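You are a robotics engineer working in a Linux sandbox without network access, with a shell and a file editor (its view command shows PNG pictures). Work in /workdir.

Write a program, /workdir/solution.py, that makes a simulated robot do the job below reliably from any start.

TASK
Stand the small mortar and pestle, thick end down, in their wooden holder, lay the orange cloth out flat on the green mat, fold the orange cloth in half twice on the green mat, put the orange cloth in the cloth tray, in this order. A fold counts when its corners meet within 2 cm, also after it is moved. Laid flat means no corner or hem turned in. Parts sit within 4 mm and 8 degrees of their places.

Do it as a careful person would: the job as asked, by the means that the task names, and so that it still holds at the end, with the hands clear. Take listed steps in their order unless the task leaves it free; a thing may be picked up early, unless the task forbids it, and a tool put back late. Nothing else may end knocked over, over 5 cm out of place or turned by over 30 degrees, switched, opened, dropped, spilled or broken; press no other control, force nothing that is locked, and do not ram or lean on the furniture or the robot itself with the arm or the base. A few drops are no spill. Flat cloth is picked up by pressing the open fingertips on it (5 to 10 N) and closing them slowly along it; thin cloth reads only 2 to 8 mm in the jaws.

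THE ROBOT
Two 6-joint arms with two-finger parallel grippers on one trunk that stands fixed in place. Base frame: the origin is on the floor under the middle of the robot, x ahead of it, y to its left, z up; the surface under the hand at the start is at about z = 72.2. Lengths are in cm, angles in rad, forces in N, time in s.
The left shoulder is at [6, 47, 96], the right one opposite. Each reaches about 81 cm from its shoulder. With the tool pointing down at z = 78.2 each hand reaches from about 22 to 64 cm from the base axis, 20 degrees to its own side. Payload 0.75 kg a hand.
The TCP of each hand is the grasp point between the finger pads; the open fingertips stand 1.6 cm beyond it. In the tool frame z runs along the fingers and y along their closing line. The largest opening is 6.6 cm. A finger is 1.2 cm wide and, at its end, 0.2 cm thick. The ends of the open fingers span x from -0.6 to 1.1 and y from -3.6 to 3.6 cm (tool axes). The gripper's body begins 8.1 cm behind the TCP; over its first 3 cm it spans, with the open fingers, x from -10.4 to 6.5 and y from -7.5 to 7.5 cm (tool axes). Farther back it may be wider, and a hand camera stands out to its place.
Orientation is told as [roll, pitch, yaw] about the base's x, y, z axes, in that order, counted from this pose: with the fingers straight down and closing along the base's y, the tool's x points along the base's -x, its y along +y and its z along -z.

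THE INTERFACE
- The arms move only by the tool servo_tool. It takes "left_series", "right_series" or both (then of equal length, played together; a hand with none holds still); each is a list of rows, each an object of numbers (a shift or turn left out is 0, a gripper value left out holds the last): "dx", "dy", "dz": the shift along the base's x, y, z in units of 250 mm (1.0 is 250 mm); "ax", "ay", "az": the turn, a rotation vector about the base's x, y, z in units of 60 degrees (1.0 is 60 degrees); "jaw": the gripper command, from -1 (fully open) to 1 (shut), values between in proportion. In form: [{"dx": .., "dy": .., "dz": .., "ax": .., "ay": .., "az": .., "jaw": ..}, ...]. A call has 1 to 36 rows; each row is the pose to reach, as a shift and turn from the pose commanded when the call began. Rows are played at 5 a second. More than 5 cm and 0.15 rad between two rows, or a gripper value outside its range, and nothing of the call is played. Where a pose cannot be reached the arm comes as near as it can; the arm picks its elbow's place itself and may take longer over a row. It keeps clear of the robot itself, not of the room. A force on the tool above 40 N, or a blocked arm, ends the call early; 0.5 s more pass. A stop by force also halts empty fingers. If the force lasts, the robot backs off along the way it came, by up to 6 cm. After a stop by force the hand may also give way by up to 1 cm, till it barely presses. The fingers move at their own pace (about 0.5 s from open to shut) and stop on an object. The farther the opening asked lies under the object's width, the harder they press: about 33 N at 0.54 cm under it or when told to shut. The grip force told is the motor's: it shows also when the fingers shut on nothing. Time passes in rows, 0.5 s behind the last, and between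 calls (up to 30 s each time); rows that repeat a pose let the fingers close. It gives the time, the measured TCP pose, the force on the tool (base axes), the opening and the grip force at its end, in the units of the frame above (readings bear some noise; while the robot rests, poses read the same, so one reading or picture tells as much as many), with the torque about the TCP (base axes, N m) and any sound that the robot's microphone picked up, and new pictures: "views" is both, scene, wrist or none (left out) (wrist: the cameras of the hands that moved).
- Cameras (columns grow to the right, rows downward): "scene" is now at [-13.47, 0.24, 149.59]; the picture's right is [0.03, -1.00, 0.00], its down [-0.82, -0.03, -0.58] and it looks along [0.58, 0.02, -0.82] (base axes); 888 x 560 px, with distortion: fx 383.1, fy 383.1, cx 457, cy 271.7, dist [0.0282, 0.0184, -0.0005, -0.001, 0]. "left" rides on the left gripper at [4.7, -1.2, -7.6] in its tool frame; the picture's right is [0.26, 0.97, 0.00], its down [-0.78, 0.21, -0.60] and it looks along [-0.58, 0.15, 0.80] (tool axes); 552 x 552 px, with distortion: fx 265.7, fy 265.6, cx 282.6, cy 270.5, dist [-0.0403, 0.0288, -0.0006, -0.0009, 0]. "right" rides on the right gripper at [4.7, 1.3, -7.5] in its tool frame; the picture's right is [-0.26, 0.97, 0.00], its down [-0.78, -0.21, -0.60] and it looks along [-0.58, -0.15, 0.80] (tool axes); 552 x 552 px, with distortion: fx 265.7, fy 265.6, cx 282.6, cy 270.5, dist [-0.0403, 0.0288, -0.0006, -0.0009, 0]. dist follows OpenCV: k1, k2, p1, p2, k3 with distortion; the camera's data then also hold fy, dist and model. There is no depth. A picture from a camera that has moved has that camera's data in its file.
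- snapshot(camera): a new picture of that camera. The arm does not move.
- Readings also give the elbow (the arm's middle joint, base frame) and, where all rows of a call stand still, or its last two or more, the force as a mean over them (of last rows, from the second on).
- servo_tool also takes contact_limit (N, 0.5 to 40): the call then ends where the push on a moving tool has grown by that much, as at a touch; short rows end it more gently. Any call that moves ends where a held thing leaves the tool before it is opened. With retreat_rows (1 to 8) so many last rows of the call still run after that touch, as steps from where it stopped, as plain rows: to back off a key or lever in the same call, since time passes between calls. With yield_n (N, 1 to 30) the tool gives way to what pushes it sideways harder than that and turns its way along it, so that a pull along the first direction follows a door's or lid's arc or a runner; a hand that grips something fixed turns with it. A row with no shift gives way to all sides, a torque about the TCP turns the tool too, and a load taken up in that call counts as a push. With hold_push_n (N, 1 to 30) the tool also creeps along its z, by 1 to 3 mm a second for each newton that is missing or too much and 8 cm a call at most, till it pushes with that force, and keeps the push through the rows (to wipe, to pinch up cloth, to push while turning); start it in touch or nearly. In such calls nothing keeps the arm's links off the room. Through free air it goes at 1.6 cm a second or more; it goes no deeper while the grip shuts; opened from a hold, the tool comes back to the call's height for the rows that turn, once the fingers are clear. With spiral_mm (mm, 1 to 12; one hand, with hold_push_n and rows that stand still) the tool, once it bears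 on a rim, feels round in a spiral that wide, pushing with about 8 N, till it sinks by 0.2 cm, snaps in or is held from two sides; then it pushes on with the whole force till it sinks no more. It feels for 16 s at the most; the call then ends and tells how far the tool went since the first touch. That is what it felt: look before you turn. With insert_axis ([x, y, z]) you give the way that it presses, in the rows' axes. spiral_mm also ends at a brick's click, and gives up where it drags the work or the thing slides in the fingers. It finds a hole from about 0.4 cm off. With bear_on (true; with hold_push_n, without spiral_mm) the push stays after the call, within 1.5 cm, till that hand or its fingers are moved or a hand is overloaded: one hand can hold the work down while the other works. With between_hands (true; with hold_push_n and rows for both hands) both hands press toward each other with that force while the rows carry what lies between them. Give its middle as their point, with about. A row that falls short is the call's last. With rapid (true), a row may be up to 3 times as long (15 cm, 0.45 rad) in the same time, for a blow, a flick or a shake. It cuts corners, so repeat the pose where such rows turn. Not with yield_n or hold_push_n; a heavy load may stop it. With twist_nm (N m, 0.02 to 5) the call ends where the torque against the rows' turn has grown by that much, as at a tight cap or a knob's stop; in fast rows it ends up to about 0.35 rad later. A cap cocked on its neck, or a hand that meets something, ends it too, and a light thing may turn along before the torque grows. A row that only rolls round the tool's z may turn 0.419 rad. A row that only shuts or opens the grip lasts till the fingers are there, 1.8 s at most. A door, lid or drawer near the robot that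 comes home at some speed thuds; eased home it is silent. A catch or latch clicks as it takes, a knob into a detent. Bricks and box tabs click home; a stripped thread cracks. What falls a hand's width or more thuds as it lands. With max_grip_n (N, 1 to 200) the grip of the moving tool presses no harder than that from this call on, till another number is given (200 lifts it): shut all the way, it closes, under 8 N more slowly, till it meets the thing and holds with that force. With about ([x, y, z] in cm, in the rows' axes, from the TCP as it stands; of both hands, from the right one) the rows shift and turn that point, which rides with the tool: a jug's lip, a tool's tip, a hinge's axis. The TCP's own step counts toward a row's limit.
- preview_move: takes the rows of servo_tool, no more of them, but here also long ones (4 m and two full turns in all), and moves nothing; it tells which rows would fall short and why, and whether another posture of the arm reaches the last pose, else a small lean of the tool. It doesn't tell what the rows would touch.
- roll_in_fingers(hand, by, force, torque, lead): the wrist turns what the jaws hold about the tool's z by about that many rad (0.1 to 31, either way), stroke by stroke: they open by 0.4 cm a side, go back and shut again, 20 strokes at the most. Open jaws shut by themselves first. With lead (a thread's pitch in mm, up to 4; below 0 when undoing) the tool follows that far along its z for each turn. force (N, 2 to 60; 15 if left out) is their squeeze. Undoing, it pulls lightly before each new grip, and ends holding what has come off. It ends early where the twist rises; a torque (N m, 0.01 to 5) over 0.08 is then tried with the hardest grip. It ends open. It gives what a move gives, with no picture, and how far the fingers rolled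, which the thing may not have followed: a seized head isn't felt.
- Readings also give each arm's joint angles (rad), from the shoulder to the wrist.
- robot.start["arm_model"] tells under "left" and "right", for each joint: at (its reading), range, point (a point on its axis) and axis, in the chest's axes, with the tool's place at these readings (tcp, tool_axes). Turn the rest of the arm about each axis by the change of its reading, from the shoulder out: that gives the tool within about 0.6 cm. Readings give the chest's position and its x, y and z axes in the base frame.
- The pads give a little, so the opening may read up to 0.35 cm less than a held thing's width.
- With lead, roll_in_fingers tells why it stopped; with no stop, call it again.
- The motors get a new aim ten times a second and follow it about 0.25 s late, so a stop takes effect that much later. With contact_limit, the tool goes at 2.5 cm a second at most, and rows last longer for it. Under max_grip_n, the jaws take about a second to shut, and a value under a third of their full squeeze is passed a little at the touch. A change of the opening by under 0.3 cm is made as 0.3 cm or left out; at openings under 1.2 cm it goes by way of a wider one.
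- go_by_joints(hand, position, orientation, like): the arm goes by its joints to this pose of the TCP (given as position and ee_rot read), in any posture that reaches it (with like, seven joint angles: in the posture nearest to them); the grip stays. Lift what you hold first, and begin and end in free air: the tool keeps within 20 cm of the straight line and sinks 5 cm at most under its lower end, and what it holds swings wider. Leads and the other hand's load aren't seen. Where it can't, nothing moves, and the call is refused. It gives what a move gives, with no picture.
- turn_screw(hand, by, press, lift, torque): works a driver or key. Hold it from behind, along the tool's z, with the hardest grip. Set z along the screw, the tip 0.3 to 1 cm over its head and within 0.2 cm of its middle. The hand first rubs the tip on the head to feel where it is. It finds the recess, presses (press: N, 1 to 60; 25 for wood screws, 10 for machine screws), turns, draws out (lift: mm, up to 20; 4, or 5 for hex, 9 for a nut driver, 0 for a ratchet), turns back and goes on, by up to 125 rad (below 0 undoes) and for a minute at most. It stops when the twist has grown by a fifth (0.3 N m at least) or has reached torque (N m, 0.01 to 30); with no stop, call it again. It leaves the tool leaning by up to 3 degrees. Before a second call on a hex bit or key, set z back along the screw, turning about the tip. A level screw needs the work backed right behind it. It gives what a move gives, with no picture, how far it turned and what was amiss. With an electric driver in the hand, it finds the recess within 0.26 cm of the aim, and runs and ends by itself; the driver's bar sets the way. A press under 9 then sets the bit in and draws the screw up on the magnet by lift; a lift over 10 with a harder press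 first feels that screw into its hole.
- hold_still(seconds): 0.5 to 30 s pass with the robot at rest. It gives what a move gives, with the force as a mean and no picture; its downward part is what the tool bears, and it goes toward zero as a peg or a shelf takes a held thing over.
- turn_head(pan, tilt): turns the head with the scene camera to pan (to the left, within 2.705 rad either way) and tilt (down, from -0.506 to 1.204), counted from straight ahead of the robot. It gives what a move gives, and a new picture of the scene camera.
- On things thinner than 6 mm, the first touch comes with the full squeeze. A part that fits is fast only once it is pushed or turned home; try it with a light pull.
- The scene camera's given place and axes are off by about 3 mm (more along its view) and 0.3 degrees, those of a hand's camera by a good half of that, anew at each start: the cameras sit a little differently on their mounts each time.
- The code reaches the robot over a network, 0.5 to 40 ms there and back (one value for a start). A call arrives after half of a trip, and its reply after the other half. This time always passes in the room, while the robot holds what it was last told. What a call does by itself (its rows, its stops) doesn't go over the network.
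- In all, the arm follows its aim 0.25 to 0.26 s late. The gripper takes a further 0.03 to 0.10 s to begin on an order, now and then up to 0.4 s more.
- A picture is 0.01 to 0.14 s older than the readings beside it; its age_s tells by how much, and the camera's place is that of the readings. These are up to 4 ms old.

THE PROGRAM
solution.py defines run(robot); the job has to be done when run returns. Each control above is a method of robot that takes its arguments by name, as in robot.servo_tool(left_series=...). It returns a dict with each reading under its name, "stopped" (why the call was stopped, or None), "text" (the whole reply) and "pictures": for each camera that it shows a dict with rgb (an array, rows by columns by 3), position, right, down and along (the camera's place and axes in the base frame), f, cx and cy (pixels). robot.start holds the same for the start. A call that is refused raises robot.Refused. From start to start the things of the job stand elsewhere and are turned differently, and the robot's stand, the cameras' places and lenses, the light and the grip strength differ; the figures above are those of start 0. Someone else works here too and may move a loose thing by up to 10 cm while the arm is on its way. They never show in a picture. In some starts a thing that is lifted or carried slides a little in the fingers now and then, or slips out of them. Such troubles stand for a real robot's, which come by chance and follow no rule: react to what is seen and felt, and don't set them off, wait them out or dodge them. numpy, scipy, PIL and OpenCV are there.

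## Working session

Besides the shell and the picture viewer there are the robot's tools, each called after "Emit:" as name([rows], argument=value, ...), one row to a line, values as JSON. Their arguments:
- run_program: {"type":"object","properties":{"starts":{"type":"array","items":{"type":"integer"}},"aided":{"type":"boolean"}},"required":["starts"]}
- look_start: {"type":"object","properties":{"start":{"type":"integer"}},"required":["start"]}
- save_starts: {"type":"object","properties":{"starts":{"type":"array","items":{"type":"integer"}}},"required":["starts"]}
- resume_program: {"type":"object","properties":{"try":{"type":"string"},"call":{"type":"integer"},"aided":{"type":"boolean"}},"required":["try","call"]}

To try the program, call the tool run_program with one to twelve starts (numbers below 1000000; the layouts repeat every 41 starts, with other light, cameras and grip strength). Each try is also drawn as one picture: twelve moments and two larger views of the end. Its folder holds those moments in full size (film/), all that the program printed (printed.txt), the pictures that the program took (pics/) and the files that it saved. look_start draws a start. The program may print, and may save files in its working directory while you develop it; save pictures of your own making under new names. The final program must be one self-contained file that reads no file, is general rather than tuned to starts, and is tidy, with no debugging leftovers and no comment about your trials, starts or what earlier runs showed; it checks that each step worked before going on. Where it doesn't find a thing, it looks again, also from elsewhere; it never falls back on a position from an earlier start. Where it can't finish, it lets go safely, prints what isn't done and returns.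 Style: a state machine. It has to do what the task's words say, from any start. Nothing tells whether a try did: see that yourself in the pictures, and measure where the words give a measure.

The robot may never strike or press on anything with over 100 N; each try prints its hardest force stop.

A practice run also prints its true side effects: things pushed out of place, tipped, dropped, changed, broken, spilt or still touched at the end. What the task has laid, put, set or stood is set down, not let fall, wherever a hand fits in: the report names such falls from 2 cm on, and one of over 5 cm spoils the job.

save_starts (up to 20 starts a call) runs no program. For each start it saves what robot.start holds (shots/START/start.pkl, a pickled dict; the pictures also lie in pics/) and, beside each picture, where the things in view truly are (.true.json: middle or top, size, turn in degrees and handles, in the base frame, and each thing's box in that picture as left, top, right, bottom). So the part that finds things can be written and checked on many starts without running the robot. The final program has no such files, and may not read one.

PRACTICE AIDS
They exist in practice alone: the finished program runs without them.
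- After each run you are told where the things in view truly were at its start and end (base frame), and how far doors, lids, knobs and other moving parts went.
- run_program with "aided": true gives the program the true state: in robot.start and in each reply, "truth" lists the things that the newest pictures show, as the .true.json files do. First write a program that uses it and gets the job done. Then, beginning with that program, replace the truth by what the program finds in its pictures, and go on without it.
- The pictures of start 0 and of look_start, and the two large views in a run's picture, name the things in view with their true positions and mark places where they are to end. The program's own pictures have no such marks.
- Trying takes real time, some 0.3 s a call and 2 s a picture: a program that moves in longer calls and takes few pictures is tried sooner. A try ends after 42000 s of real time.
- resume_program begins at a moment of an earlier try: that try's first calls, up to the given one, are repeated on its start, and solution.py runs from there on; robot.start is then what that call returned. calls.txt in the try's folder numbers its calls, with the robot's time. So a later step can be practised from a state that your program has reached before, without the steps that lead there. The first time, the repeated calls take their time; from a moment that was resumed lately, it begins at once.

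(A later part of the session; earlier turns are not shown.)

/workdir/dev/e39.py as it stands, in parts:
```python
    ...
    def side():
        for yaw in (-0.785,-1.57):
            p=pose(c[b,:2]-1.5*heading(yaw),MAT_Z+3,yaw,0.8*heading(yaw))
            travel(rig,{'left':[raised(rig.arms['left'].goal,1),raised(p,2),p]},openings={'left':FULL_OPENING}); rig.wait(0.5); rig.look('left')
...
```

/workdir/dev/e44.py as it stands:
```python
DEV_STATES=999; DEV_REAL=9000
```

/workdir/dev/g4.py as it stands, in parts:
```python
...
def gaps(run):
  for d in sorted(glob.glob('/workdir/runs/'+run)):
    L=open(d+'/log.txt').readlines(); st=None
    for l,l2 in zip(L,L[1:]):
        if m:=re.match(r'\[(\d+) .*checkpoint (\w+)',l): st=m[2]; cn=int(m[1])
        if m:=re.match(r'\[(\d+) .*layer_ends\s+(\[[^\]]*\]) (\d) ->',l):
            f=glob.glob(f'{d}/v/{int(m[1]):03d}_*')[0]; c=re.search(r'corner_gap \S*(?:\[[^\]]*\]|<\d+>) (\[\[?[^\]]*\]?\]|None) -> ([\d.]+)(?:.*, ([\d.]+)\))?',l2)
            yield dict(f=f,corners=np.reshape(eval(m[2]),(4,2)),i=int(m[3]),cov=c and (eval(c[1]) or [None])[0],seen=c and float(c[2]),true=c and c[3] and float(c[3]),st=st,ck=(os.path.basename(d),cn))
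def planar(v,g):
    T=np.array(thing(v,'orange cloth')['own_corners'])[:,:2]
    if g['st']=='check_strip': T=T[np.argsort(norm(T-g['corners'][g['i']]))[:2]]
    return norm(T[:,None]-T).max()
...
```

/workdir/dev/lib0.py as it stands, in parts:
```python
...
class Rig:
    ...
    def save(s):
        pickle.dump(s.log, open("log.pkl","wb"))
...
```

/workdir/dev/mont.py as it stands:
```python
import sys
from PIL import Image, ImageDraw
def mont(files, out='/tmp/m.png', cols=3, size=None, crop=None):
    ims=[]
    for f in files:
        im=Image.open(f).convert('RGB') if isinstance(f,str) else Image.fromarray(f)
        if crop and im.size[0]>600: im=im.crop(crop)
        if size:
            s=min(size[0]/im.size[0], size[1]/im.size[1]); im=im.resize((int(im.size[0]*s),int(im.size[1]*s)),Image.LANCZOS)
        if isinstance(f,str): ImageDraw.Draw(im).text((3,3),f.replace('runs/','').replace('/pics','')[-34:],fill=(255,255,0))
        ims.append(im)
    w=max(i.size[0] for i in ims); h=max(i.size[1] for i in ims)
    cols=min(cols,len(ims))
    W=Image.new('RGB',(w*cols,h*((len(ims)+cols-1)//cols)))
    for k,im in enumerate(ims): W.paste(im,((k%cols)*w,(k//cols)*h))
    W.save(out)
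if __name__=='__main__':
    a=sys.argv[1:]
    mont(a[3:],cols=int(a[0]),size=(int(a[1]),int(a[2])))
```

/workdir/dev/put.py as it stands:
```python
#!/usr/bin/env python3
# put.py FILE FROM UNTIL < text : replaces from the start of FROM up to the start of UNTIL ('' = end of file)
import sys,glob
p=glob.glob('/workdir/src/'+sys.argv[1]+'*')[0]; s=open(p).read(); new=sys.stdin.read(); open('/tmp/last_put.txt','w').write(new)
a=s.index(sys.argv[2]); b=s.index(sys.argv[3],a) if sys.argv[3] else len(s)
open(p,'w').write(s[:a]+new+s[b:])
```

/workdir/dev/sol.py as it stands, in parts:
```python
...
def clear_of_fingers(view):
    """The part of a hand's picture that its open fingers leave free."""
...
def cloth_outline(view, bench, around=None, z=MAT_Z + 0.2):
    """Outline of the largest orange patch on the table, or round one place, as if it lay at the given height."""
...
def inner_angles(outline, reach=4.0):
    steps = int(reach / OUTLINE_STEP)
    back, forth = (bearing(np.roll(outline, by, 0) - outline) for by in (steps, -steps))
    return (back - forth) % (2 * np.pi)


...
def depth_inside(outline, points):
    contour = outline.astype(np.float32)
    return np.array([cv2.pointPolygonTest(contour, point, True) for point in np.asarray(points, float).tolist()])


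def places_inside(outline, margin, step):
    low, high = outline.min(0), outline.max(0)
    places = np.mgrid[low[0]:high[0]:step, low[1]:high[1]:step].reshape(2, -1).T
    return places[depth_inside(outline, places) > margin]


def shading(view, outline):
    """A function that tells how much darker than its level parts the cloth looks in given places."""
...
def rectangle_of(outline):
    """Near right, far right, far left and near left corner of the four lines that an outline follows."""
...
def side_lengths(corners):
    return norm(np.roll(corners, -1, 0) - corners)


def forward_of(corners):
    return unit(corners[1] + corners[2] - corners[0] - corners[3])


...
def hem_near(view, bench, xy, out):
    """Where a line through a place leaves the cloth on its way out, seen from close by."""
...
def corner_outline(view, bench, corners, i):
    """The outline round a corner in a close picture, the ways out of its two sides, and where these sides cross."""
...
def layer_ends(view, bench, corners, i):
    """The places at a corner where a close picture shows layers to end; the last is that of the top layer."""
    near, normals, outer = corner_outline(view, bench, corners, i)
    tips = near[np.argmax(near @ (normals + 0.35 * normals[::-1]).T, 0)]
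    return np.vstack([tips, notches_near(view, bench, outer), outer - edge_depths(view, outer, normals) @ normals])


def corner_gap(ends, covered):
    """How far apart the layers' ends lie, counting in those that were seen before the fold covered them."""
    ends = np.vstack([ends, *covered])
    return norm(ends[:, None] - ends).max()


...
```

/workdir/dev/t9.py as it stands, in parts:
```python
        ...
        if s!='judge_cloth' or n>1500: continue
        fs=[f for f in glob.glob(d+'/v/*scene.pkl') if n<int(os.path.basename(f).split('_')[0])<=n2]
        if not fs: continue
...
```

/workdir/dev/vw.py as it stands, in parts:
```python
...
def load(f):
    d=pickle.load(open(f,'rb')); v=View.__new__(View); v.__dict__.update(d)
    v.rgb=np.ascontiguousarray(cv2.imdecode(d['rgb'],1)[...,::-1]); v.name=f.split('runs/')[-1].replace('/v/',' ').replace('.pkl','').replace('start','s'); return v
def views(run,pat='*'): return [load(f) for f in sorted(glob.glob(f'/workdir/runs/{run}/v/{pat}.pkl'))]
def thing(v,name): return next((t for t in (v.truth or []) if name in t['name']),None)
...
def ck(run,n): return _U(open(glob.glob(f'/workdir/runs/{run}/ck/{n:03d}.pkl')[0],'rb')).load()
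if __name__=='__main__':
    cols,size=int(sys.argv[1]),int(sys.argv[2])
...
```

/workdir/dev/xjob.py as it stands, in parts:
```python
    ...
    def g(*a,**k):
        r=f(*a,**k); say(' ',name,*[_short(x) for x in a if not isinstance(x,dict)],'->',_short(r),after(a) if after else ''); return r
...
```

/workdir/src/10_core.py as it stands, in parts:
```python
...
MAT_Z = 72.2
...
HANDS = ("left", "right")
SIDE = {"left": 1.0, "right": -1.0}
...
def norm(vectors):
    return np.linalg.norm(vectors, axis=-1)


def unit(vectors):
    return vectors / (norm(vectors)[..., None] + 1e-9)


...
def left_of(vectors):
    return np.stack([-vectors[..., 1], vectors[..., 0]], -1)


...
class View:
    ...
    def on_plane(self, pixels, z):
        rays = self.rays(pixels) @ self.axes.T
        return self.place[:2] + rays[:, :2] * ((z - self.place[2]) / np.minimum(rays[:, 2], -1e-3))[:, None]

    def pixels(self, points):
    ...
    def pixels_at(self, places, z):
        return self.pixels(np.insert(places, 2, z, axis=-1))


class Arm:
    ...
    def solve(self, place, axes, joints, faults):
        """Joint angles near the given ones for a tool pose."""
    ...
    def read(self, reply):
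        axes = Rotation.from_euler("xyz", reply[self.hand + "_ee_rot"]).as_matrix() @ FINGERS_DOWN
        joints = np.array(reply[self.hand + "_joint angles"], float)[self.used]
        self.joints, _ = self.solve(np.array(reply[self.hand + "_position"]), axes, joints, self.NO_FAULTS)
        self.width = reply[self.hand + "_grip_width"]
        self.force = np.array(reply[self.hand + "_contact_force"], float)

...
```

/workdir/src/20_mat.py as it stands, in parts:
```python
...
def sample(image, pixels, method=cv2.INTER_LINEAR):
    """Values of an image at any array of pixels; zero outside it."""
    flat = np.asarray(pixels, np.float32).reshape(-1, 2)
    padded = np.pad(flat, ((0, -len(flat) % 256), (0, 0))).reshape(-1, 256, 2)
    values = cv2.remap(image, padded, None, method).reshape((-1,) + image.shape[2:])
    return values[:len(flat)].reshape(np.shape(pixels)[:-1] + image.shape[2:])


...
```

```bash
cd /workdir/dev && cat > f23.py <<'E'
from vw import *
import re
# features per fold and hand
rows=[]; num=lambda f:int(os.path.basename(f).split('_')[0])
for p in sys.argv[1:]:
  for d in sorted(glob.glob('/workdir/runs/'+p)):
    L=open(d+'/log.txt').read(); cks=[(int(m[1]),m[2]) for m in re.finditer(r'\[(\d+) .*checkpoint (\w+)',L)]; fs=sorted(glob.glob(d+'/v/*.pkl'),key=num)
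    for (n,s),(n2,s2) in zip(cks,cks[1:]):
        if (s,s2) not in (('fold_once','check_strip'),('fold_again','check_packet')): continue
        job,_=ck(os.path.basename(d),n); b=job.bench; lay=1+(s=='fold_again')
        def nl(tag,rx=' (.*)'): return next(((int(m[1]),eval(m[2])) for m in re.finditer(r'\[(\d+) .*'+tag+rx,L) if int(m[1])>n))
        try: I=np.array(nl('TC ironed')[1])
        except StopIteration: continue
        Hd,Fr,hands,L1=(np.array(nl(t)[1]) for t in('TC held','TC free','HANDS','TC look1')); ns,seen=nl('SEEN'); ng,over=nl("'OVER',",r' (\[.*\])')
        V=[load(f) for f in fs if n<num(f)<=ns]; first=next(k for k,v in enumerate(V) if 'scene' not in v.name)
        c=rectangle_of(cloth_outline(V[first-1],b) if first else job.outline); ah=forward_of(c); al=left_of(ah); B=np.array([ah,al])
        F=np.array(thing(V[first],'orange cloth')['own_corners']); o=np.argsort(F[:,0])
        for k,h in enumerate(HANDS[:3-lay]):
            if seen[k] is None: continue
            top,bot=(o[:2],o[2:]) if lay==2 else ([sorted(x,key=lambda i:-F[i,1])[k]] for x in (o[:2],o[2:]))
            m=lambda A,j:np.r_[B@A[j,:2].mean(0),A[j,2].mean()]
            v=[v for v in V if h in v.name][-1]; tip=np.array(seen[k]); along=-SIDE[h]*al
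            try: hs=[(hem_near(v,b,tip+q*along,ah)-tip)@ah for q in (2,4.5,7)]
            except Trouble: continue
            rows.append(dict(d=d,n=n,lay=lay,k=k,e=m(I,top)-m(I,bot),over=over[k],hs=hs,tipx=B@tip,hand=B@hands[k,:2],bot0=m(L1,bot),botH=m(Hd,bot),botF=m(Fr,bot),botI=m(I,bot),topH=m(Hd,top),topF=m(Fr,top),topI=m(I,top),st=B@v.hands[h][0][:2],w=v.hands[h][1],S=side_lengths(c)[[2,0][k]],v=v.name,cam=np.r_[B@v.place[:2],v.place[2]]))
pickle.dump(rows,open('/tmp/f23.pkl','wb'))
E
python3 f23.py '098*' '101*' '102*'; cat > f24.py <<'E'
import pickle,numpy as np
np.set_printoptions(precision=2,suppress=True,linewidth=200)
R=pickle.load(open('/tmp/f23.pkl','rb'))
for lay in (1,2):
    r=[x for x in R if x['lay']==lay and abs(x['e'][0])<3]; g=lambda f:np.array([f(x) for x in r])
    e=g(lambda x:x['e'][0]); 
    X=dict(one=e*0+1,over=g(lambda x:x['over']),h2=g(lambda x:x['hs'][0]),h4=g(lambda x:x['hs'][1]),h7=g(lambda x:x['hs'][2]),miss=g(lambda x:x['tipx'][0]-x['st'][0]),w=g(lambda x:x['w']),S=g(lambda x:x['S']))
    if lay==1: X['k']=g(lambda x:x['k'])
    A=np.array([v-v.mean()*(k!='one') for k,v in X.items()]).T; co=np.linalg.lstsq(A,e,rcond=None)[0]; res=e-A@co; se=np.sqrt(np.diag(np.linalg.inv(A.T@A)))*res.std()
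    print('lay',lay,len(e),'std %.2f -> %.2f'%(e.std(),res.std()),'median',np.median(e).round(2))
    for k,c,s,v in zip(X,co,se,X.values()): print('   %-5s %5.2f +-%.2f  mean %.2f std %.2f'%(k,c,s,v.mean(),v.std()))
    for n,f in dict(tiperr=lambda x:x['tipx'][0]-x['bot0'][0],z0=lambda x:x['bot0'][2],moveH=lambda x:(x['botH']-x['bot0'])[0],moveF=lambda x:(x['botF']-x['botH'])[0],moveI=lambda x:(x['botI']-x['botF'])[0],topF=lambda x:x['topF'][0]-x['hand'][0],topI=lambda x:(x['topI']-x['topF'])[0],eF=lambda x:(x['topF']-x['botF'])[0],aim=lambda x:x['hand'][0]-x['tipx'][0]).items():
        v=g(f); print('   ',n,'%.2f %.2f corr %.2f'%(v.mean(),v.std(),np.corrcoef(v,e)[0,1]),end=';')
    print()
E
python3 f24.py
```

```text
lay 1 300 std 0.83 -> 0.72 median -0.21
   one   -0.13 +-0.04  mean 1.00 std 0.00
   over  -0.11 +-0.17  mean 1.29 std 0.29
   h2     0.60 +-0.32  mean 0.09 std 0.31
   h4    -0.84 +-0.30  mean 0.04 std 0.45
   h7    -0.15 +-0.22  mean -0.01 std 0.47
   miss  -0.71 +-0.08  mean 16.27 std 0.74
   w     -0.30 +-0.61  mean 0.20 std 0.07
   S     -0.03 +-0.11  mean 31.22 std 0.43
   k      0.11 +-0.08  mean 0.50 std 0.50
    tiperr 0.42 0.64 corr 0.32;    z0 72.77 0.54 corr 0.24;    moveH 0.22 0.47 corr -0.29;    moveF 0.07 0.15 corr 0.05;    moveI -0.10 0.23 corr 0.21;    topF 1.80 0.83 corr 0.53;    topI 0.13 0.48 corr 0.18;    eF -0.37 0.93 corr 0.86;    aim -2.29 0.43 corr 0.04;
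lay 2 76 std 0.67 -> 0.62 median 0.15
   one    0.23 +-0.07  mean 1.00 std 0.00
   over  -0.17 +-0.37  mean 2.10 std 0.31
   h2    -0.77 +-0.58  mean 0.21 std 0.26
   h4     0.00 +-0.59  mean 0.37 std 0.35
   h7     0.60 +-0.46  mean 0.57 std 0.38
   miss   0.02 +-0.25  mean 15.09 std 0.47
   w      5.93 +-4.00  mean 0.24 std 0.02
   S     -0.13 +-0.18  mean 31.03 std 0.61
    tiperr 0.48 0.47 corr 0.06;    z0 72.71 0.26 corr 0.05;    moveH 0.58 0.50 corr -0.42;    moveF 0.01 0.07 corr -0.37;    moveI -0.26 0.14 corr -0.29;    topF 2.45 0.58 corr 0.40;    topI -0.19 0.17 corr -0.27;    eF 0.16 0.69 corr 0.99;    aim -2.16 0.45 corr 0.40;
```

```bash
cd /workdir/dev && cat > f25.py <<'E'
import pickle,numpy as np
np.set_printoptions(precision=2,suppress=True,linewidth=200)
R=pickle.load(open('/tmp/f23.pkl','rb'))
r=[x for x in R if x['lay']==1 and abs(x['e'][0])<4]; g=lambda f:np.array([f(x) for x in r])
e=g(lambda x:x['e'][0]); m=g(lambda x:x['tipx'][0]+0.65*x['hs'][2]-x['st'][0]); ov=g(lambda x:x['over'])
o=np.argsort(m)
for ch in np.array_split(o,10): print('miss %.2f e med %.2f sd %.2f over %.2f moveH %.2f topF %.2f topI %.2f err %.2f'%(m[ch].mean(),np.median(e[ch]),e[ch].std(),ov[ch].mean(),g(lambda x:(x['botH']-x['bot0'])[0])[ch].mean(),g(lambda x:x['topF'][0]-x['hand'][0])[ch].mean(),g(lambda x:(x['topI']-x['topF'])[0])[ch].mean(),g(lambda x:x['tipx'][0]+0.65*x['hs'][2]-x['bot0'][0])[ch].mean()))
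key={(x['d'],x['n'],x['k']):i for i,x in enumerate(r)}; oth=np.array([key.get((x['d'],x['n'],1-x['k']),i) for i,x in enumerate(r)])
def fit(X):
    A=np.array([v-v.mean()*(k!='one') for k,v in X.items()]).T; w=np.ones(len(e))
    for _ in range(8): co=np.linalg.lstsq(A*w[:,None],e*w,rcond=None)[0]; res=e-A@co; w=1/np.sqrt(np.maximum(1,abs(res)/0.8))
    print(dict(zip(X,co.round(2).tolist())),'sd %.2f'%res.std(),(abs(res)>1.3).mean().round(3)); return res
fit(dict(one=e*0+1)); res=fit(dict(one=e*0+1,m=m)); fit(dict(one=e*0+1,m=m,mo=m[oth],ov=ov,ovo=ov[oth],h7=g(lambda x:x['hs'][2]),k=g(lambda x:x['k']*1.),S=g(lambda x:x['S'])))
print(m.mean(),'resid corr between hands',np.corrcoef(res,res[oth])[0,1])
from collections import defaultdict
D=defaultdict(list)
for x,q in zip(r,res): D[x['d'],x['k']].append(q)
P=np.array([(a,b) for v in D.values() for a,b in zip(v,v[1:])]); print('same start corr',np.corrcoef(P.T)[0,1],len(P))
R=np.load('/tmp/f22.npy'); R=R[np.hypot(R[:,0],R[:,1])<2.6]; e=R[:,1]-R[:,11]-3.6; print('f2 lateral',R[:,2].mean(),[R[R[:,-1]==q,11].mean() for q in (98,101,102)]); fit(dict(one=e*0+1,side=R[:,2],ha=np.minimum(R[:,3],1.4)));fit(dict(one=e*0+1,side=R[:,2]))
e=R[:,0]; fit(dict(one=e*0+1,side=R[:,2],aimx=R[:,10]))
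E
python3 f25.py
```

```text
miss 15.17 e med 0.83 sd 0.90 over 1.47 moveH 0.37 topF 2.65 topI 0.44 err 0.67
miss 15.62 e med 0.01 sd 0.71 over 1.48 moveH 0.37 topF 2.11 topI 0.41 err 0.32
miss 15.91 e med 0.19 sd 0.78 over 1.33 moveH 0.16 topF 2.03 topI 0.08 err 0.50
miss 16.09 e med -0.35 sd 0.72 over 1.34 moveH 0.35 topF 1.82 topI 0.05 err 0.30
miss 16.27 e med -0.40 sd 0.69 over 1.26 moveH 0.23 topF 1.72 topI 0.12 err 0.30
miss 16.40 e med -0.07 sd 0.79 over 1.22 moveH 0.27 topF 1.73 topI 0.11 err 0.64
miss 16.51 e med -0.30 sd 0.76 over 1.16 moveH 0.18 topF 1.49 topI 0.04 err 0.43
miss 16.63 e med -0.30 sd 0.70 over 1.18 moveH 0.08 topF 1.65 topI 0.03 err 0.30
miss 16.82 e med -0.55 sd 0.68 over 1.23 moveH 0.25 topF 1.51 topI 0.00 err 0.21
miss 17.28 e med -0.69 sd 0.62 over 1.18 moveH 0.10 topF 1.22 topI 0.03 err 0.37
{'one': -0.2} sd 0.86 0.129
{'one': -0.17, 'm': -0.64} sd 0.76 0.093
{'one': -0.17, 'm': -0.6, 'mo': -0.07, 'ov': 0.04, 'ovo': 0.17, 'h7': -0.0, 'k': 0.12, 'S': -0.07} sd 0.76 0.086
16.263700470349473 resid corr between hands -0.024508436693601855
same start corr 0.10927236291680471 236
f2 lateral 3.5558644685446934 [np.float64(-3.663550525453925), np.float64(-3.6704601868477527), np.float64(-3.8502606661193504)]
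{'one': 0.08, 'side': 1.07, 'ha': -0.4} sd 0.50 0.027
{'one': 0.08, 'side': 1.03} sd 0.53 0.041
{'one': 0.14, 'side': -0.49, 'aimx': 0.55} sd 0.52 0.041
```

```bash
cd /workdir/dev && cat > g14.py <<'E'
from g4 import *
R=[]
for r in ('098*','101*','102*'):
  for g in gaps(r):
    if g['st']=='check_packet' and g['i']==1: continue
    v=load(g['f']); b=ck(*g['ck'])[0].bench
    try: near,_,corner=corner_outline(v,b,g['corners'],g['i'])
    except Trouble: continue
    o=cloth_outline(v,b,corner); free=sample(clear_of_fingers(v).astype(np.float32),v.pixels_at(o,MAT_Z+0.2))>0.5
    bend=inner_angles(o,0.5)-np.pi; h=np.where(free&(norm(o-corner)<4),bend,0)
    T=v.on_plane(v.pixels(np.array(thing(v,'orange cloth')['own_corners'])),72.4); T=T[norm(T-corner)<6]
    for k in np.nonzero((h>0.28)&(h>=np.max([np.roll(h,k) for k in range(-2,3)],0)))[0]:
        dist=norm(o[k]-corner)
        if dist<1.6: continue
        way=1 if norm(o[(k+2)%len(o)]-corner)>dist else -1
        u=unit(o[k]-corner); ext=np.ptp(T@u)
        R.append((ext>dist-0.9,h[k],-bend[(k+way*np.arange(1,4))%len(o)].min(),dist,ext,g['st'][6]))
R.sort()
for t in (False,True): print(t,' '.join('%.2f/%.2f@%.1f%s'%(r[1],r[2],r[3],r[5]) for r in R if r[0]==t))
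E
python3 g14.py; grep -n "OUTLINE_STEP =" ../src/*
```

```text
False 0.29/0.06@3.8s 0.29/0.06@2.4s 0.29/0.15@2.8p 0.30/0.18@3.9s 0.30/0.31@2.5s 0.30/0.00@2.3s 0.31/0.15@3.3s 0.31/0.33@2.8s 0.32/0.31@2.1s 0.32/0.20@2.6s 0.32/0.20@2.5s 0.33/0.23@3.3p 0.34/0.16@3.9s 0.34/0.17@3.2s 0.34/0.17@2.1p 0.34/0.19@2.3s 0.34/0.15@3.0s 0.35/0.19@3.1s 0.35/0.14@2.2s 0.36/0.04@2.1s 0.36/-0.01@3.7s 0.36/0.19@2.5s 0.36/0.35@3.8p 0.36/-0.15@3.0s 0.37/0.17@2.5s 0.37/0.18@2.1s 0.38/0.19@3.4s 0.38/0.19@2.0p 0.39/0.17@2.0s 0.39/0.18@1.8s 0.39/0.19@1.9s 0.40/-0.02@4.0s 0.57/-0.20@2.2s 0.73/0.34@1.9s 0.76/-0.16@2.8p 0.80/-0.14@2.1s 0.81/0.69@1.6p 0.85/0.57@1.7p 0.88/0.40@2.4s 0.91/0.04@2.8p 0.96/-0.19@2.7p 1.06/-0.08@2.4s 1.07/-0.07@2.7p 1.07/-0.00@2.3s 1.38/-0.03@2.0s
True 0.30/0.01@2.1p 0.33/0.74@2.6s 0.35/0.42@3.2s 0.35/0.47@2.1p 0.36/0.47@2.2p 0.48/0.34@2.1p 0.51/0.01@1.8s 0.54/0.76@3.9p 0.57/0.48@2.2p 0.59/0.59@3.8p 0.61/0.69@1.6p 0.62/0.57@2.0p 0.62/0.52@1.9s 0.68/0.67@3.8p 0.69/0.48@2.1s 0.70/0.80@2.1p 0.72/0.89@1.8p 0.73/0.70@1.7p 0.74/0.66@3.8p 0.76/0.91@2.4p 0.79/0.64@1.8p 0.79/0.85@2.3p 0.80/0.51@1.8s 0.83/0.77@1.9p 0.83/1.08@2.7p 0.85/0.71@1.7p 0.88/0.95@1.6s 0.89/1.16@2.9p 0.92/0.95@1.7s 1.01/-0.12@2.0p 1.04/0.91@1.6p 1.08/1.46@1.8p 1.21/-0.14@1.9s
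../src/20_mat.py:3:OUTLINE_STEP = 0.25
```

```bash
cd /workdir && python3 dev/put.py 50 'def notches_near' 'def layer_ends' <<'E'
def notches_near(view, bench, corner):
    """The steps in the outline, if any, where one layer's corner stands out beyond another's side."""
    outline = cloth_outline(view, bench, corner)
    free = sample(clear_of_fingers(view).astype(np.float32), view.pixels_at(outline, MAT_Z + 0.2)) > 0.5
    hollow, distance = inner_angles(outline, 0.5) - np.pi, norm(outline - corner)
    pointed = np.max([-np.roll(hollow, k) * (np.roll(distance, k) > np.roll(distance, -k)) for k in range(-3, 4)], 0)
    deepest = np.max([np.roll(hollow, k) for k in range(-2, 3)], 0)
    return outline[free & (distance < 4) & (hollow >= np.maximum(deepest, 0.3)) & (pointed > 0.38)]


E
dev/b dev/e44.py; cd dev; cat > g15.py <<'E'
from g4 import *
S=[];P=[]
for r in ('101*','102*'):
  for g in gaps(r):
    if not g['seen'] or (g['st']=='check_packet' and g['i']==1): continue
    v=load(g['f']); b=ck(*g['ck'])[0].bench; c=g['corners']; i=g['i']
    try: e=layer_ends(v,b,c,i)
    except Trouble: continue
    cov=[g['cov']-0.5*(r=='101*')*unit(c[i]-c[[i-1,i-3]]).sum(0)] if g['cov'] else []
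    (S if g['st']=='check_strip' else P if g['st']=='check_packet' else []).append((corner_gap(e,cov),planar(v,g) if g['st']=='check_strip' else g['true']))
for A in (S,P):
    A=np.array(A); print(len(A))
    for t in (1.4,1.5,1.6,1.7,1.8,1.9,2.0): print(t,(A[:,0]<t).sum(),np.sort(A[A[:,0]<t,1])[-7:].round(1))
E
python3 g15.py; python3 - <<'E'
import pickle,numpy as np
R=pickle.load(open('/tmp/f23.pkl','rb')); K=pickle.load(open('/tmp/f22.pkl','rb')); Q=dict(zip(K,np.load('/tmp/f22.npy')))
r=[x for x in R if x['lay']==2 and (x['d'],x['n']) in Q and np.hypot(*x['e'][:2])<2.8]; g=lambda f:np.array([f(x) for x in r]); e=g(lambda x:x['e'][0])
X=dict(one=e*0+1,side=g(lambda x:Q[x['d'],x['n']][2]),over=g(lambda x:x['over']),h7=g(lambda x:x['hs'][2]),m=g(lambda x:x['tipx'][0]+0.65*x['hs'][2]-x['st'][0]))
A=np.array([v-v.mean()*(k!='one') for k,v in X.items()]).T; co=np.linalg.lstsq(A,e,rcond=None)[0]; res=e-A@co; print(dict(zip(X,co.round(2))),(np.sqrt(np.diag(np.linalg.inv(A.T@A)))*res.std()).round(2),e.std(),res.std())
E
```

```text
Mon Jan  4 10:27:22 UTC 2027
233
1.4 65 [0.9 1.  1.1 1.1 1.2 1.6 1.6]
1.5 68 [1.  1.1 1.1 1.2 1.2 1.6 1.6]
1.6 70 [1.1 1.1 1.2 1.2 1.3 1.6 1.6]
1.7 70 [1.1 1.1 1.2 1.2 1.3 1.6 1.6]
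1.8 70 [1.1 1.1 1.2 1.2 1.3 1.6 1.6]
1.9 75 [1.2 1.2 1.3 1.3 1.6 1.6 1.8]
2.0 77 [1.2 1.3 1.3 1.6 1.6 1.7 1.8]
67
1.4 7 [0.9 1.  1.1 1.3 1.5 1.8 2.5]
1.5 11 [1.2 1.2 1.3 1.3 1.5 1.8 2.5]
1.6 11 [1.2 1.2 1.3 1.3 1.5 1.8 2.5]
1.7 11 [1.2 1.2 1.3 1.3 1.5 1.8 2.5]
1.8 13 [1.3 1.3 1.5 1.8 1.8 2.  2.5]
1.9 14 [1.3 1.3 1.5 1.8 1.8 2.  2.5]
2.0 14 [1.3 1.3 1.5 1.8 1.8 2.  2.5]
{'one': np.float64(0.2), 'side': np.float64(-0.42), 'over': np.float64(-0.38), 'h7': np.float64(0.32), 'm': np.float64(-0.21)} [0.07 0.15 0.26 0.2  0.24] 0.6506591719539837 0.5964453803346543
```

```bash
cd /workdir/dev && sed -i 's/cov=c and (eval(c\[1\]) or \[None\])\[0\]/cov=c and (np.ravel(eval(c[1]) or []).tolist() or None)/' g4.py && python3 g15.py; awk -F'[][ ]' '$2>=690 && $2<=762' ../runs/102_start66/log.txt | grep -E "checkpoint|turned_in|LOOK|TC" | cut -c1-220; ls ../runs/102_start66/v | awk -F_ '$1>=700 && $1<=765' | tr '\n' ' '
```

```text
233
1.4 158 [1.1 1.2 1.2 1.2 1.3 1.6 1.6]
1.5 172 [1.2 1.2 1.2 1.2 1.3 1.6 1.6]
1.6 179 [1.2 1.3 1.3 1.3 1.5 1.6 1.6]
1.7 184 [1.3 1.3 1.3 1.5 1.5 1.6 1.6]
1.8 191 [1.3 1.3 1.5 1.5 1.5 1.6 1.6]
1.9 198 [1.5 1.5 1.6 1.6 1.6 1.8 2. ]
2.0 202 [1.6 1.6 1.6 1.7 1.8 1.9 2. ]
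67
1.4 29 [1.5 1.5 1.5 1.7 1.8 2.3 2.5]
1.5 34 [1.5 1.5 1.7 1.8 1.8 2.3 2.5]
1.6 40 [1.7 1.7 1.8 1.8 2.2 2.3 2.5]
1.7 45 [1.8 1.9 1.9 2.2 2.3 2.3 2.5]
1.8 47 [1.9 1.9 2.  2.2 2.3 2.3 2.5]
1.9 49 [1.9 1.9 2.  2.2 2.3 2.3 2.5]
2.0 50 [1.9 1.9 2.  2.2 2.3 2.3 2.5]
[694 t=1297 r=4016] checkpoint lay_from_side
[699 t=1309 r=4089] checkpoint judge_cloth
[701 t=1313 r=4097] LOOK 973 [[31.03, 30.8, 31.14, 31.94], [-1.21, -0.82, -0.31, -0.58]] ([[27.2, -19.2, 72.3], [24.7, 12.1, 72.9], [55.9, 14.7, 72.3], [55.8, -15.5, 73.6]], 0.99, 73.7)
[701 t=1313 r=4097] checkpoint smooth
[707 t=1324 r=4122] LOOK 953 [[30.49, 31.1, 30.82, 31.14], [-0.54, -0.96, -0.49, -0.45]] ([[28.8, -17.0, 72.3], [26.8, 14.0, 72.9], [57.6, 16.7, 72.3], [57.1, -13.6, 73.5]], 0.98, 73.5)
[707 t=1324 r=4122] checkpoint judge_cloth
[708 t=1324 r=4124] LOOK 953 [[30.52, 31.09, 30.75, 31.12], [-0.54, -0.92, -0.42, -0.42]] ([[28.8, -17.0, 72.3], [26.8, 14.0, 72.9], [57.6, 16.7, 72.3], [57.1, -13.6, 73.5]], 0.98, 73.5)
[708 t=1324 r=4124] checkpoint centre_on_mat
[714 t=1335 r=4148] LOOK 977 [[31.25, 31.34, 31.43, 31.19], [-0.42, -1.28, -0.61, -0.41]] ([[23.9, -14.8, 72.3], [24.5, 16.4, 72.9], [55.8, 16.1, 72.3], [53.0, -14.1, 73.6]], 0.99, 73.6)
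[714 t=1335 r=4148] checkpoint centre_on_mat
[720 t=1345 r=4168] LOOK 976 [[31.39, 31.27, 31.01, 31.42], [-0.57, -1.29, -0.45, -0.48]] ([[23.4, -14.9, 72.3], [23.5, 16.4, 72.9], [54.8, 16.6, 72.3], [52.5, -13.6, 73.6]], 1.0, 73.6)
[720 t=1345 r=4168] checkpoint centre_on_mat
[720 t=1345 r=4168] checkpoint fold_once
[726 t=1356 r=4187] LOOK 967 [[31.28, 30.89, 30.81, 31.48], [-0.59, -1.07, -0.33, -0.47]] ([[26.7, -14.7, 72.3], [26.8, 16.7, 72.9], [57.9, 16.8, 72.1], [55.7, -13.3, 73.7]], 1.0, 73.7)
[738 t=1376 r=4268] TC look1 [[25.8, -13.9, 85.3], [25.5, 14.7, 86.4], [42.3, 15.5, 72.3], [39.1, -14.7, 73.7]]
[740 t=1380 r=4284] TC look2 [[38.3, -14.6, 74.0], [40.6, 14.0, 74.7], [42.3, 15.5, 72.3], [39.1, -14.7, 73.7]]
[740 t=1380 r=4284] TC held [[38.3, -14.6, 74.0], [40.6, 14.0, 74.7], [42.3, 15.5, 72.3], [39.1, -14.7, 73.7]]
[742 t=1383 r=4296] TC free [[40.2, -15.6, 73.9], [41.6, 14.6, 73.2], [42.3, 15.5, 72.3], [39.4, -14.6, 73.4]]
[742 t=1383 r=4296] checkpoint check_strip
[744 t=1387 r=4301] LOOK 487 [[15.6, 31.08, 15.34, 31.84], [-0.6, -0.29, -0.45, -0.26]] ([[40.2, -15.6, 73.9], [41.6, 14.6, 73.2], [42.3, 15.5, 72.3], [39.4, -14.6, 73.4]], 0.52, 73.9)
[755 t=1411 r=4372] LOOK 481 [[15.74, 30.55, 15.37, 31.41], [-0.41, -0.41, -0.54, -0.23]] ([[40.6, -15.3, 73.0], [41.6, 14.8, 72.6], [42.0, 15.4, 72.3], [39.5, -14.1, 72.8]], 0.5, 73.4)
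[755 t=1411 r=4372] TC ironed [[40.6, -15.3, 73.0], [41.6, 14.8, 72.6], [42.0, 15.4, 72.3], [39.5, -14.1, 72.8]]
701_scene.pkl 707_scene.pkl 708_scene.pkl 714_scene.pkl 720_scene.pkl 726_scene.pkl 728_left.pkl 729_right.pkl 735_scene.pkl 737_left.pkl 738_right.pkl 744_scene.pkl 755_scene.pkl 758_left.pkl 762_right.pkl 
```

```bash
cd /workdir/dev && cat > t10.py <<'E'
from vw import *
ims=[]
for a in sys.argv[2:]:
    v=views(*a.split(':'))[0]; T=np.array(thing(v,'orange cloth')['own_corners']); k=int(sys.argv[1]); m=v.pixels(T[k]); h=30 if v.tool is None else 90
    im=cv2.resize(cv2.getRectSubPix(v.rgb,(2*h,2*h),tuple(map(float,m))),(300,300),interpolation=cv2.INTER_CUBIC); cv2.circle(im,(150,150),3,(0,0,255),1); cv2.putText(im,v.name,(2,14),0,0.5,(255,255,0),1); ims.append(im)
mont(ims,cols=5,size=(300,300))
E
python3 t10.py 3 102_start66:708_s* 102_start66:720_s* 102_start66:726_s* 102_start66:738_r* 102_start66:762_r*; cat > t11.py <<'E'
from vw import *
import re
R=[]
for p in sys.argv[1:]:
  for d in sorted(glob.glob('/workdir/runs/'+p)):
    L=open(d+'/log.txt').readlines(); last=None; prev=''
    for l in L:
        if ' LOOK ' in l: last=l
        if 'checkpoint' in l:
            if 'centre_on_mat' in l and 'judge' in prev: first=last
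            if 'fold_once' in l:
                o=[]
                for x in (first,last):
                    T,op,zm=eval(x[x.index('] (')+2:]); T=np.array(T); s=side_lengths(T[:,:2]); o+=[s.min(),norm(T[:2,:2]-T[2:,:2]).min(),T[:,2].max()-72.2,op,zm-72.2]
                R.append((*o,d.split('start')[1]+'@'+l[1:].split()[0]))
            prev=l
R.sort(key=lambda r:min(r[1],r[6])); print(len(R)); A=np.array([r[:10] for r in R]); print('minside mindiag zcorner open zmax'); print(np.percentile(A,[5,25,50,75,95],axis=0))
for r in R[:16]: print('%.1f %.1f %.1f %.2f %.1f | %.1f %.1f %.1f %.2f %.1f %s'%r)
E
python3 t11.py '101*' '102*'
```

```text
136
minside mindiag zcorner open zmax
[[28.73 40.48  0.2   0.95  0.87 29.1  40.56  0.2   0.96  0.8 ]
 [29.44 41.95  0.7   0.96  1.1  29.82 42.24  0.7   0.97  1.07]
 [29.95 42.59  1.1   0.98  1.3  30.21 42.86  1.1   0.98  1.2 ]
 [30.25 43.28  1.32  0.98  1.6  30.6  43.51  1.4   0.99  1.5 ]
 [30.84 43.86  1.8   1.    1.9  31.   44.02  1.82  1.    1.9 ]]
28.8 39.2 1.8 0.95 1.8 | 29.5 39.8 1.8 0.96 1.8 68@1440
29.2 39.7 1.5 0.94 1.5 | 30.0 40.2 1.7 0.95 1.7 249@894
27.3 40.2 1.0 0.96 1.5 | 27.3 40.2 1.0 0.96 1.5 67@987
29.5 40.2 1.0 0.96 1.0 | 29.5 40.2 1.0 0.96 1.0 63@1433
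29.0 40.4 1.7 0.97 1.7 | 29.0 40.4 1.7 0.97 1.7 246@1573
28.9 40.4 1.0 0.95 1.1 | 28.9 40.4 1.0 0.95 1.1 70@1330
29.6 40.5 0.9 0.99 0.9 | 29.6 40.5 0.9 0.99 0.9 68@1302
28.9 40.5 0.6 0.94 1.4 | 30.7 43.2 0.4 0.98 1.1 249@1601
28.7 40.6 1.3 0.95 1.3 | 28.7 40.6 1.3 0.95 1.3 231@800
29.5 40.7 1.9 0.95 1.9 | 29.5 40.7 1.9 0.95 1.9 246@678
28.7 41.0 0.8 0.97 1.1 | 30.5 43.6 0.8 0.98 1.0 61@432
28.5 41.0 1.3 0.98 1.3 | 29.1 41.7 1.4 1.00 1.4 66@720
29.3 41.1 1.7 0.95 1.7 | 29.7 42.4 1.7 0.98 1.7 249@1468
30.0 41.6 1.4 1.00 1.9 | 29.7 41.1 1.4 0.98 1.9 233@533
29.4 41.3 1.5 0.96 1.5 | 29.4 41.3 1.5 0.96 1.5 68@553
29.4 41.3 0.7 0.95 1.6 | 29.7 42.0 0.5 0.96 1.6 68@776
```

View /tmp/m.png

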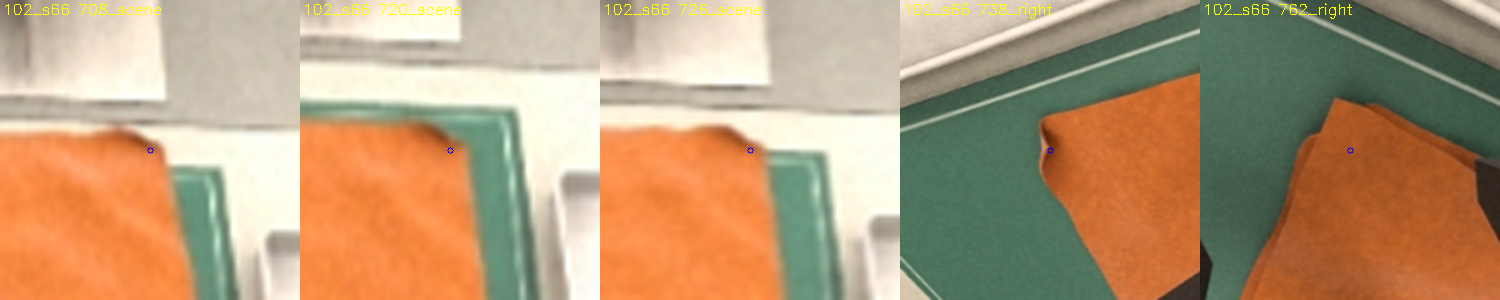

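```bash
cd /workdir/dev && cat > t12.py <<'E'
from vw import *
import re
num=lambda f:int(os.path.basename(f).split('_')[0])
def flats(ps):
 for p in ps:
  for d in sorted(glob.glob('/workdir/runs/'+p)):
    L=open(d+'/log.txt').read(); cks=[(int(m[1]),m[2]) for m in re.finditer(r'\[(\d+) .*checkpoint (\w+)',L)]; fs=sorted(glob.glob(d+'/v/*scene.pkl'),key=num); k=0
    for (n0,s0),(n,s) in zip(cks,cks[1:]):
        if (s0,s)!=('judge_cloth','centre_on_mat'): continue
        job,_=ck(os.path.basename(d),n); v=load([f for f in fs if num(f)<=n][-1]); c=rectangle_of(job.outline); T=np.array(thing(v,'orange cloth')['own_corners'])
        T=T[[norm(T[:,:2]-x).argmin() for x in c]]; k+=1
        yield dict(v=v,c=c,T=T,job=job,close=n-n0>2,k=k,inset=np.sum((c-T[:,:2])*unit(c-c.mean(0)),1))
if __name__=='__main__':
    F=list(flats(sys.argv[1:])); C=sorted(((f['inset'][i],i,n) for n,f in enumerate(F) for i in range(4)),reverse=True); ims=[]
    for ins,i,n in C[:32]:
        f=F[n]; v=f['v']; m=v.pixels(f['T'][i]); h=28
        im=cv2.resize(cv2.getRectSubPix(v.rgb,(2*h,2*h),tuple(map(float,m))),(220,220),interpolation=cv2.INTER_CUBIC); cv2.circle(im,(110,110),3,(0,0,255),1)
        cv2.putText(im,'%s r%d %s'%(v.name[5:-6],f['job'].rounds,'close'*f['close']),(2,14),0,0.5,(0,0,160),1); cv2.putText(im,'in %.1f z %.1f'%(ins,f['T'][i,2]-72.2),(2,214),0,0.5,(0,0,160),1); ims.append(im)
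    mont(ims,cols=8,size=(220,220))
    A=np.array([(f['inset'].max(),f['job'].rounds) for f in F]); print(np.percentile(A[A[:,1]<=9,0],[25,50,75,90,100]),np.percentile(A[A[:,1]>9,0],[25,50,75,90,100]),np.percentile(A[:,1],[25,50,75,90,100]))
E
python3 t12.py '101*' '102*'
```

```text
[0.6  0.98 1.36 1.86 2.82] [0.68 1.05 1.57 1.98 2.51] [ 4.  5.  9. 15. 39.]
```

View /tmp/m.png

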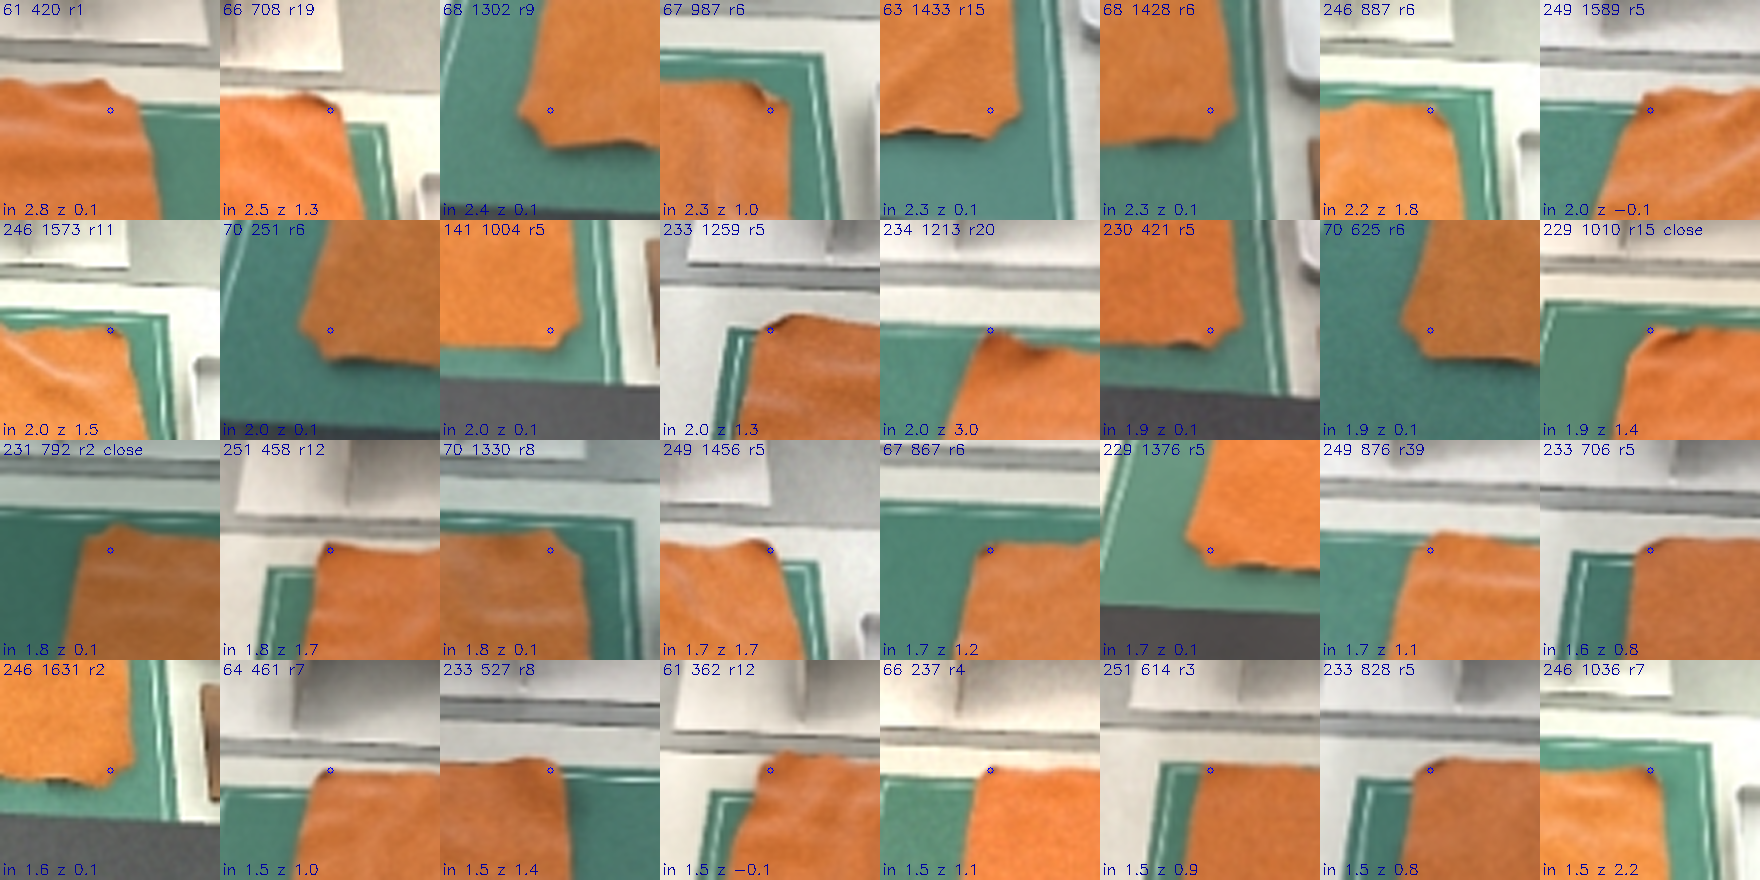

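```bash
cd /workdir/dev; cat > t13.py <<'E'
from t12 import *
R=[]
for f in flats(sys.argv[1:]):
    j=f['job']; o=j.outline; c=f['c']; sh=shading(f['v'],o); pl=places_inside(o,0.3,0.25); S=sh(pl)
    for i in range(4):
        nm=unit(c[i]-c[[i-1,i-3]]); near=o[norm(o-c[i])<4.5]; outer=np.linalg.solve(nm,(near@nm.T).max(0)); d=unit(nm.sum(0))
        n2,_,o2=corner_outline(f['v'],j.bench,c,i)
        R.append([i,f['inset'][i],f['T'][i,2]-72.2,-depth_inside(o,c[i:i+1])[0],norm(near-outer).min(),norm(n2-o2).min(),np.sort(S[norm(pl-c[i])<3.5])[-5]])
np.save('/tmp/t13.npy',R)
E
python3 t13.py '098*' '101*' '102*'; cat > plot.py <<'E'
import numpy as np,cv2
def scatter(panels,S=440):
    ims=[]
    for t,x,y,c in panels:
        im=np.full((S,S,3),255,np.uint8); lo=np.array([x.min(),y.min()]); sp=np.array([np.ptp(x),np.ptp(y)])+1e-9
        P=lambda a,b:(int(30+(a-lo[0])/sp[0]*(S-45)),int(S-20-(b-lo[1])/sp[1]*(S-45)))
        for ax in (0,1):
            st=0.5 if sp[ax]>1.6 else 0.2 if sp[ax]>0.7 else 0.05
            for g in np.arange(np.ceil(lo[ax]/st)*st,lo[ax]+sp[ax],st):
                a,b=(P(g,lo[1]),P(g,lo[1]+sp[1])) if ax==0 else (P(lo[0],g),P(lo[0]+sp[0],g)); cv2.line(im,a,b,(220,220,220)); cv2.putText(im,'%.2g'%round(g,2),(a[0]-8,a[1]+14) if ax==0 else (0,a[1]+4),0,0.38,(0,0,0))
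        for a,b,k in zip(x,y,c): cv2.circle(im,P(a,b),2,(0,0,255) if k else (200,80,0),-1)
        cv2.putText(im,t,(40,14),0,0.5,(0,0,0)); ims.append(im)
    cv2.imwrite('/tmp/m.png',np.hstack(ims))
E
python3 - <<'E'
from plot import *
R=np.load('/tmp/t13.npy'); far=(R[:,0]==1)|(R[:,0]==2); N,F=R[~far],R[far]
scatter([('near: inset vs blunt (red raised)',N[:,1],N[:,5],N[:,2]>0.45),('far blunt',F[:,1],F[:,5],F[:,2]>0.45),('far dark',F[:,1],F[:,6],F[:,2]>0.45)])
E
```

```text
(no output)
```

View /tmp/m.png

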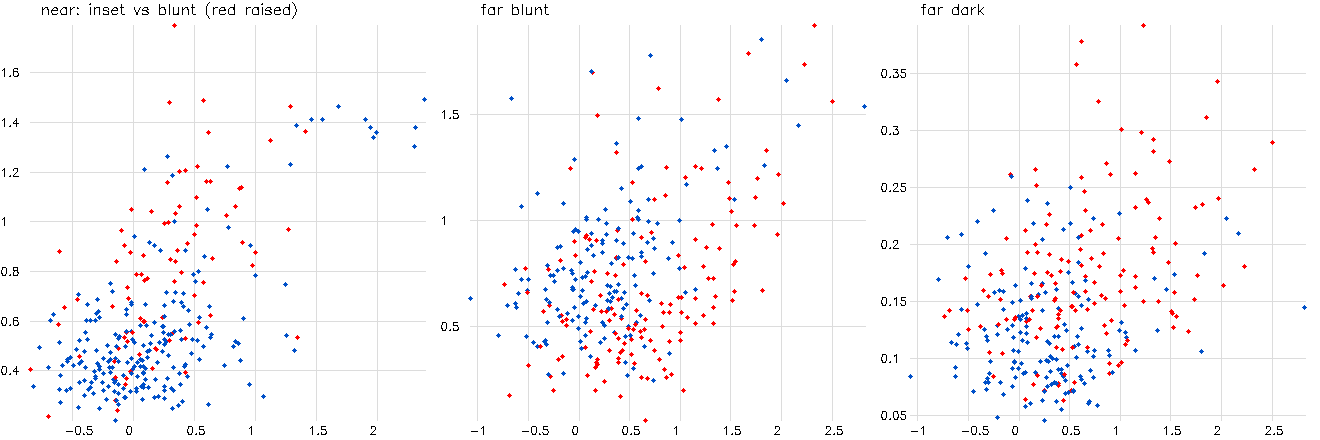

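```bash
cd /workdir/dev && cat > t14.py <<'E'
from vw import *
import re
R=[]
for p in sys.argv[1:]:
  for d in sorted(glob.glob('/workdir/runs/'+p)):
    for m in re.finditer(r'\[(\d+) .*corner_turned_in\s+(\[[^\]]*\]) (\d) ->',open(d+'/log.txt').read()):
        v=load(glob.glob(f'{d}/v/{int(m[1]):03d}_*')[0]); c=np.reshape(eval(m[2]),(4,2)); i=int(m[3])
        b=ck(os.path.basename(d),int(os.path.basename(sorted(glob.glob(d+'/ck/*'))[-1])[:-4]))[0].bench
        near,nm,outer=corner_outline(v,b,c,i); T=np.array(thing(v,'orange cloth')['own_corners']); k=norm(T[:,:2]-c[i]).argmin()
        ins=(c[i]-T[k,:2])@unit(nm.sum(0)); bl=norm(near-outer).min()
        u=v.pixels(np.r_[outer-1.5*unit(nm.sum(0)),72.3]); im=cv2.resize(cv2.getRectSubPix(v.rgb,(120,120),tuple(map(float,u))),(180,180),interpolation=cv2.INTER_CUBIC)
        cv2.putText(im,'b%.2f in%.1f z%.1f'%(bl,ins,T[k,2]-72.2),(2,14),0,0.5,(255,255,0),1); R.append((bl,im))
R.sort(key=lambda r:r[0]); print(len(R),np.histogram([r[0] for r in R],[0,.9,1.15,1.3,1.6,9])[0]); R=[r for r in R if r[0]<1.6]
mont([r[1] for r in R[:50]],cols=10,size=(180,180))
E
python3 t14.py '098*' '101*' '102*'
```

```text
87 [14  3  5 38 27]
```

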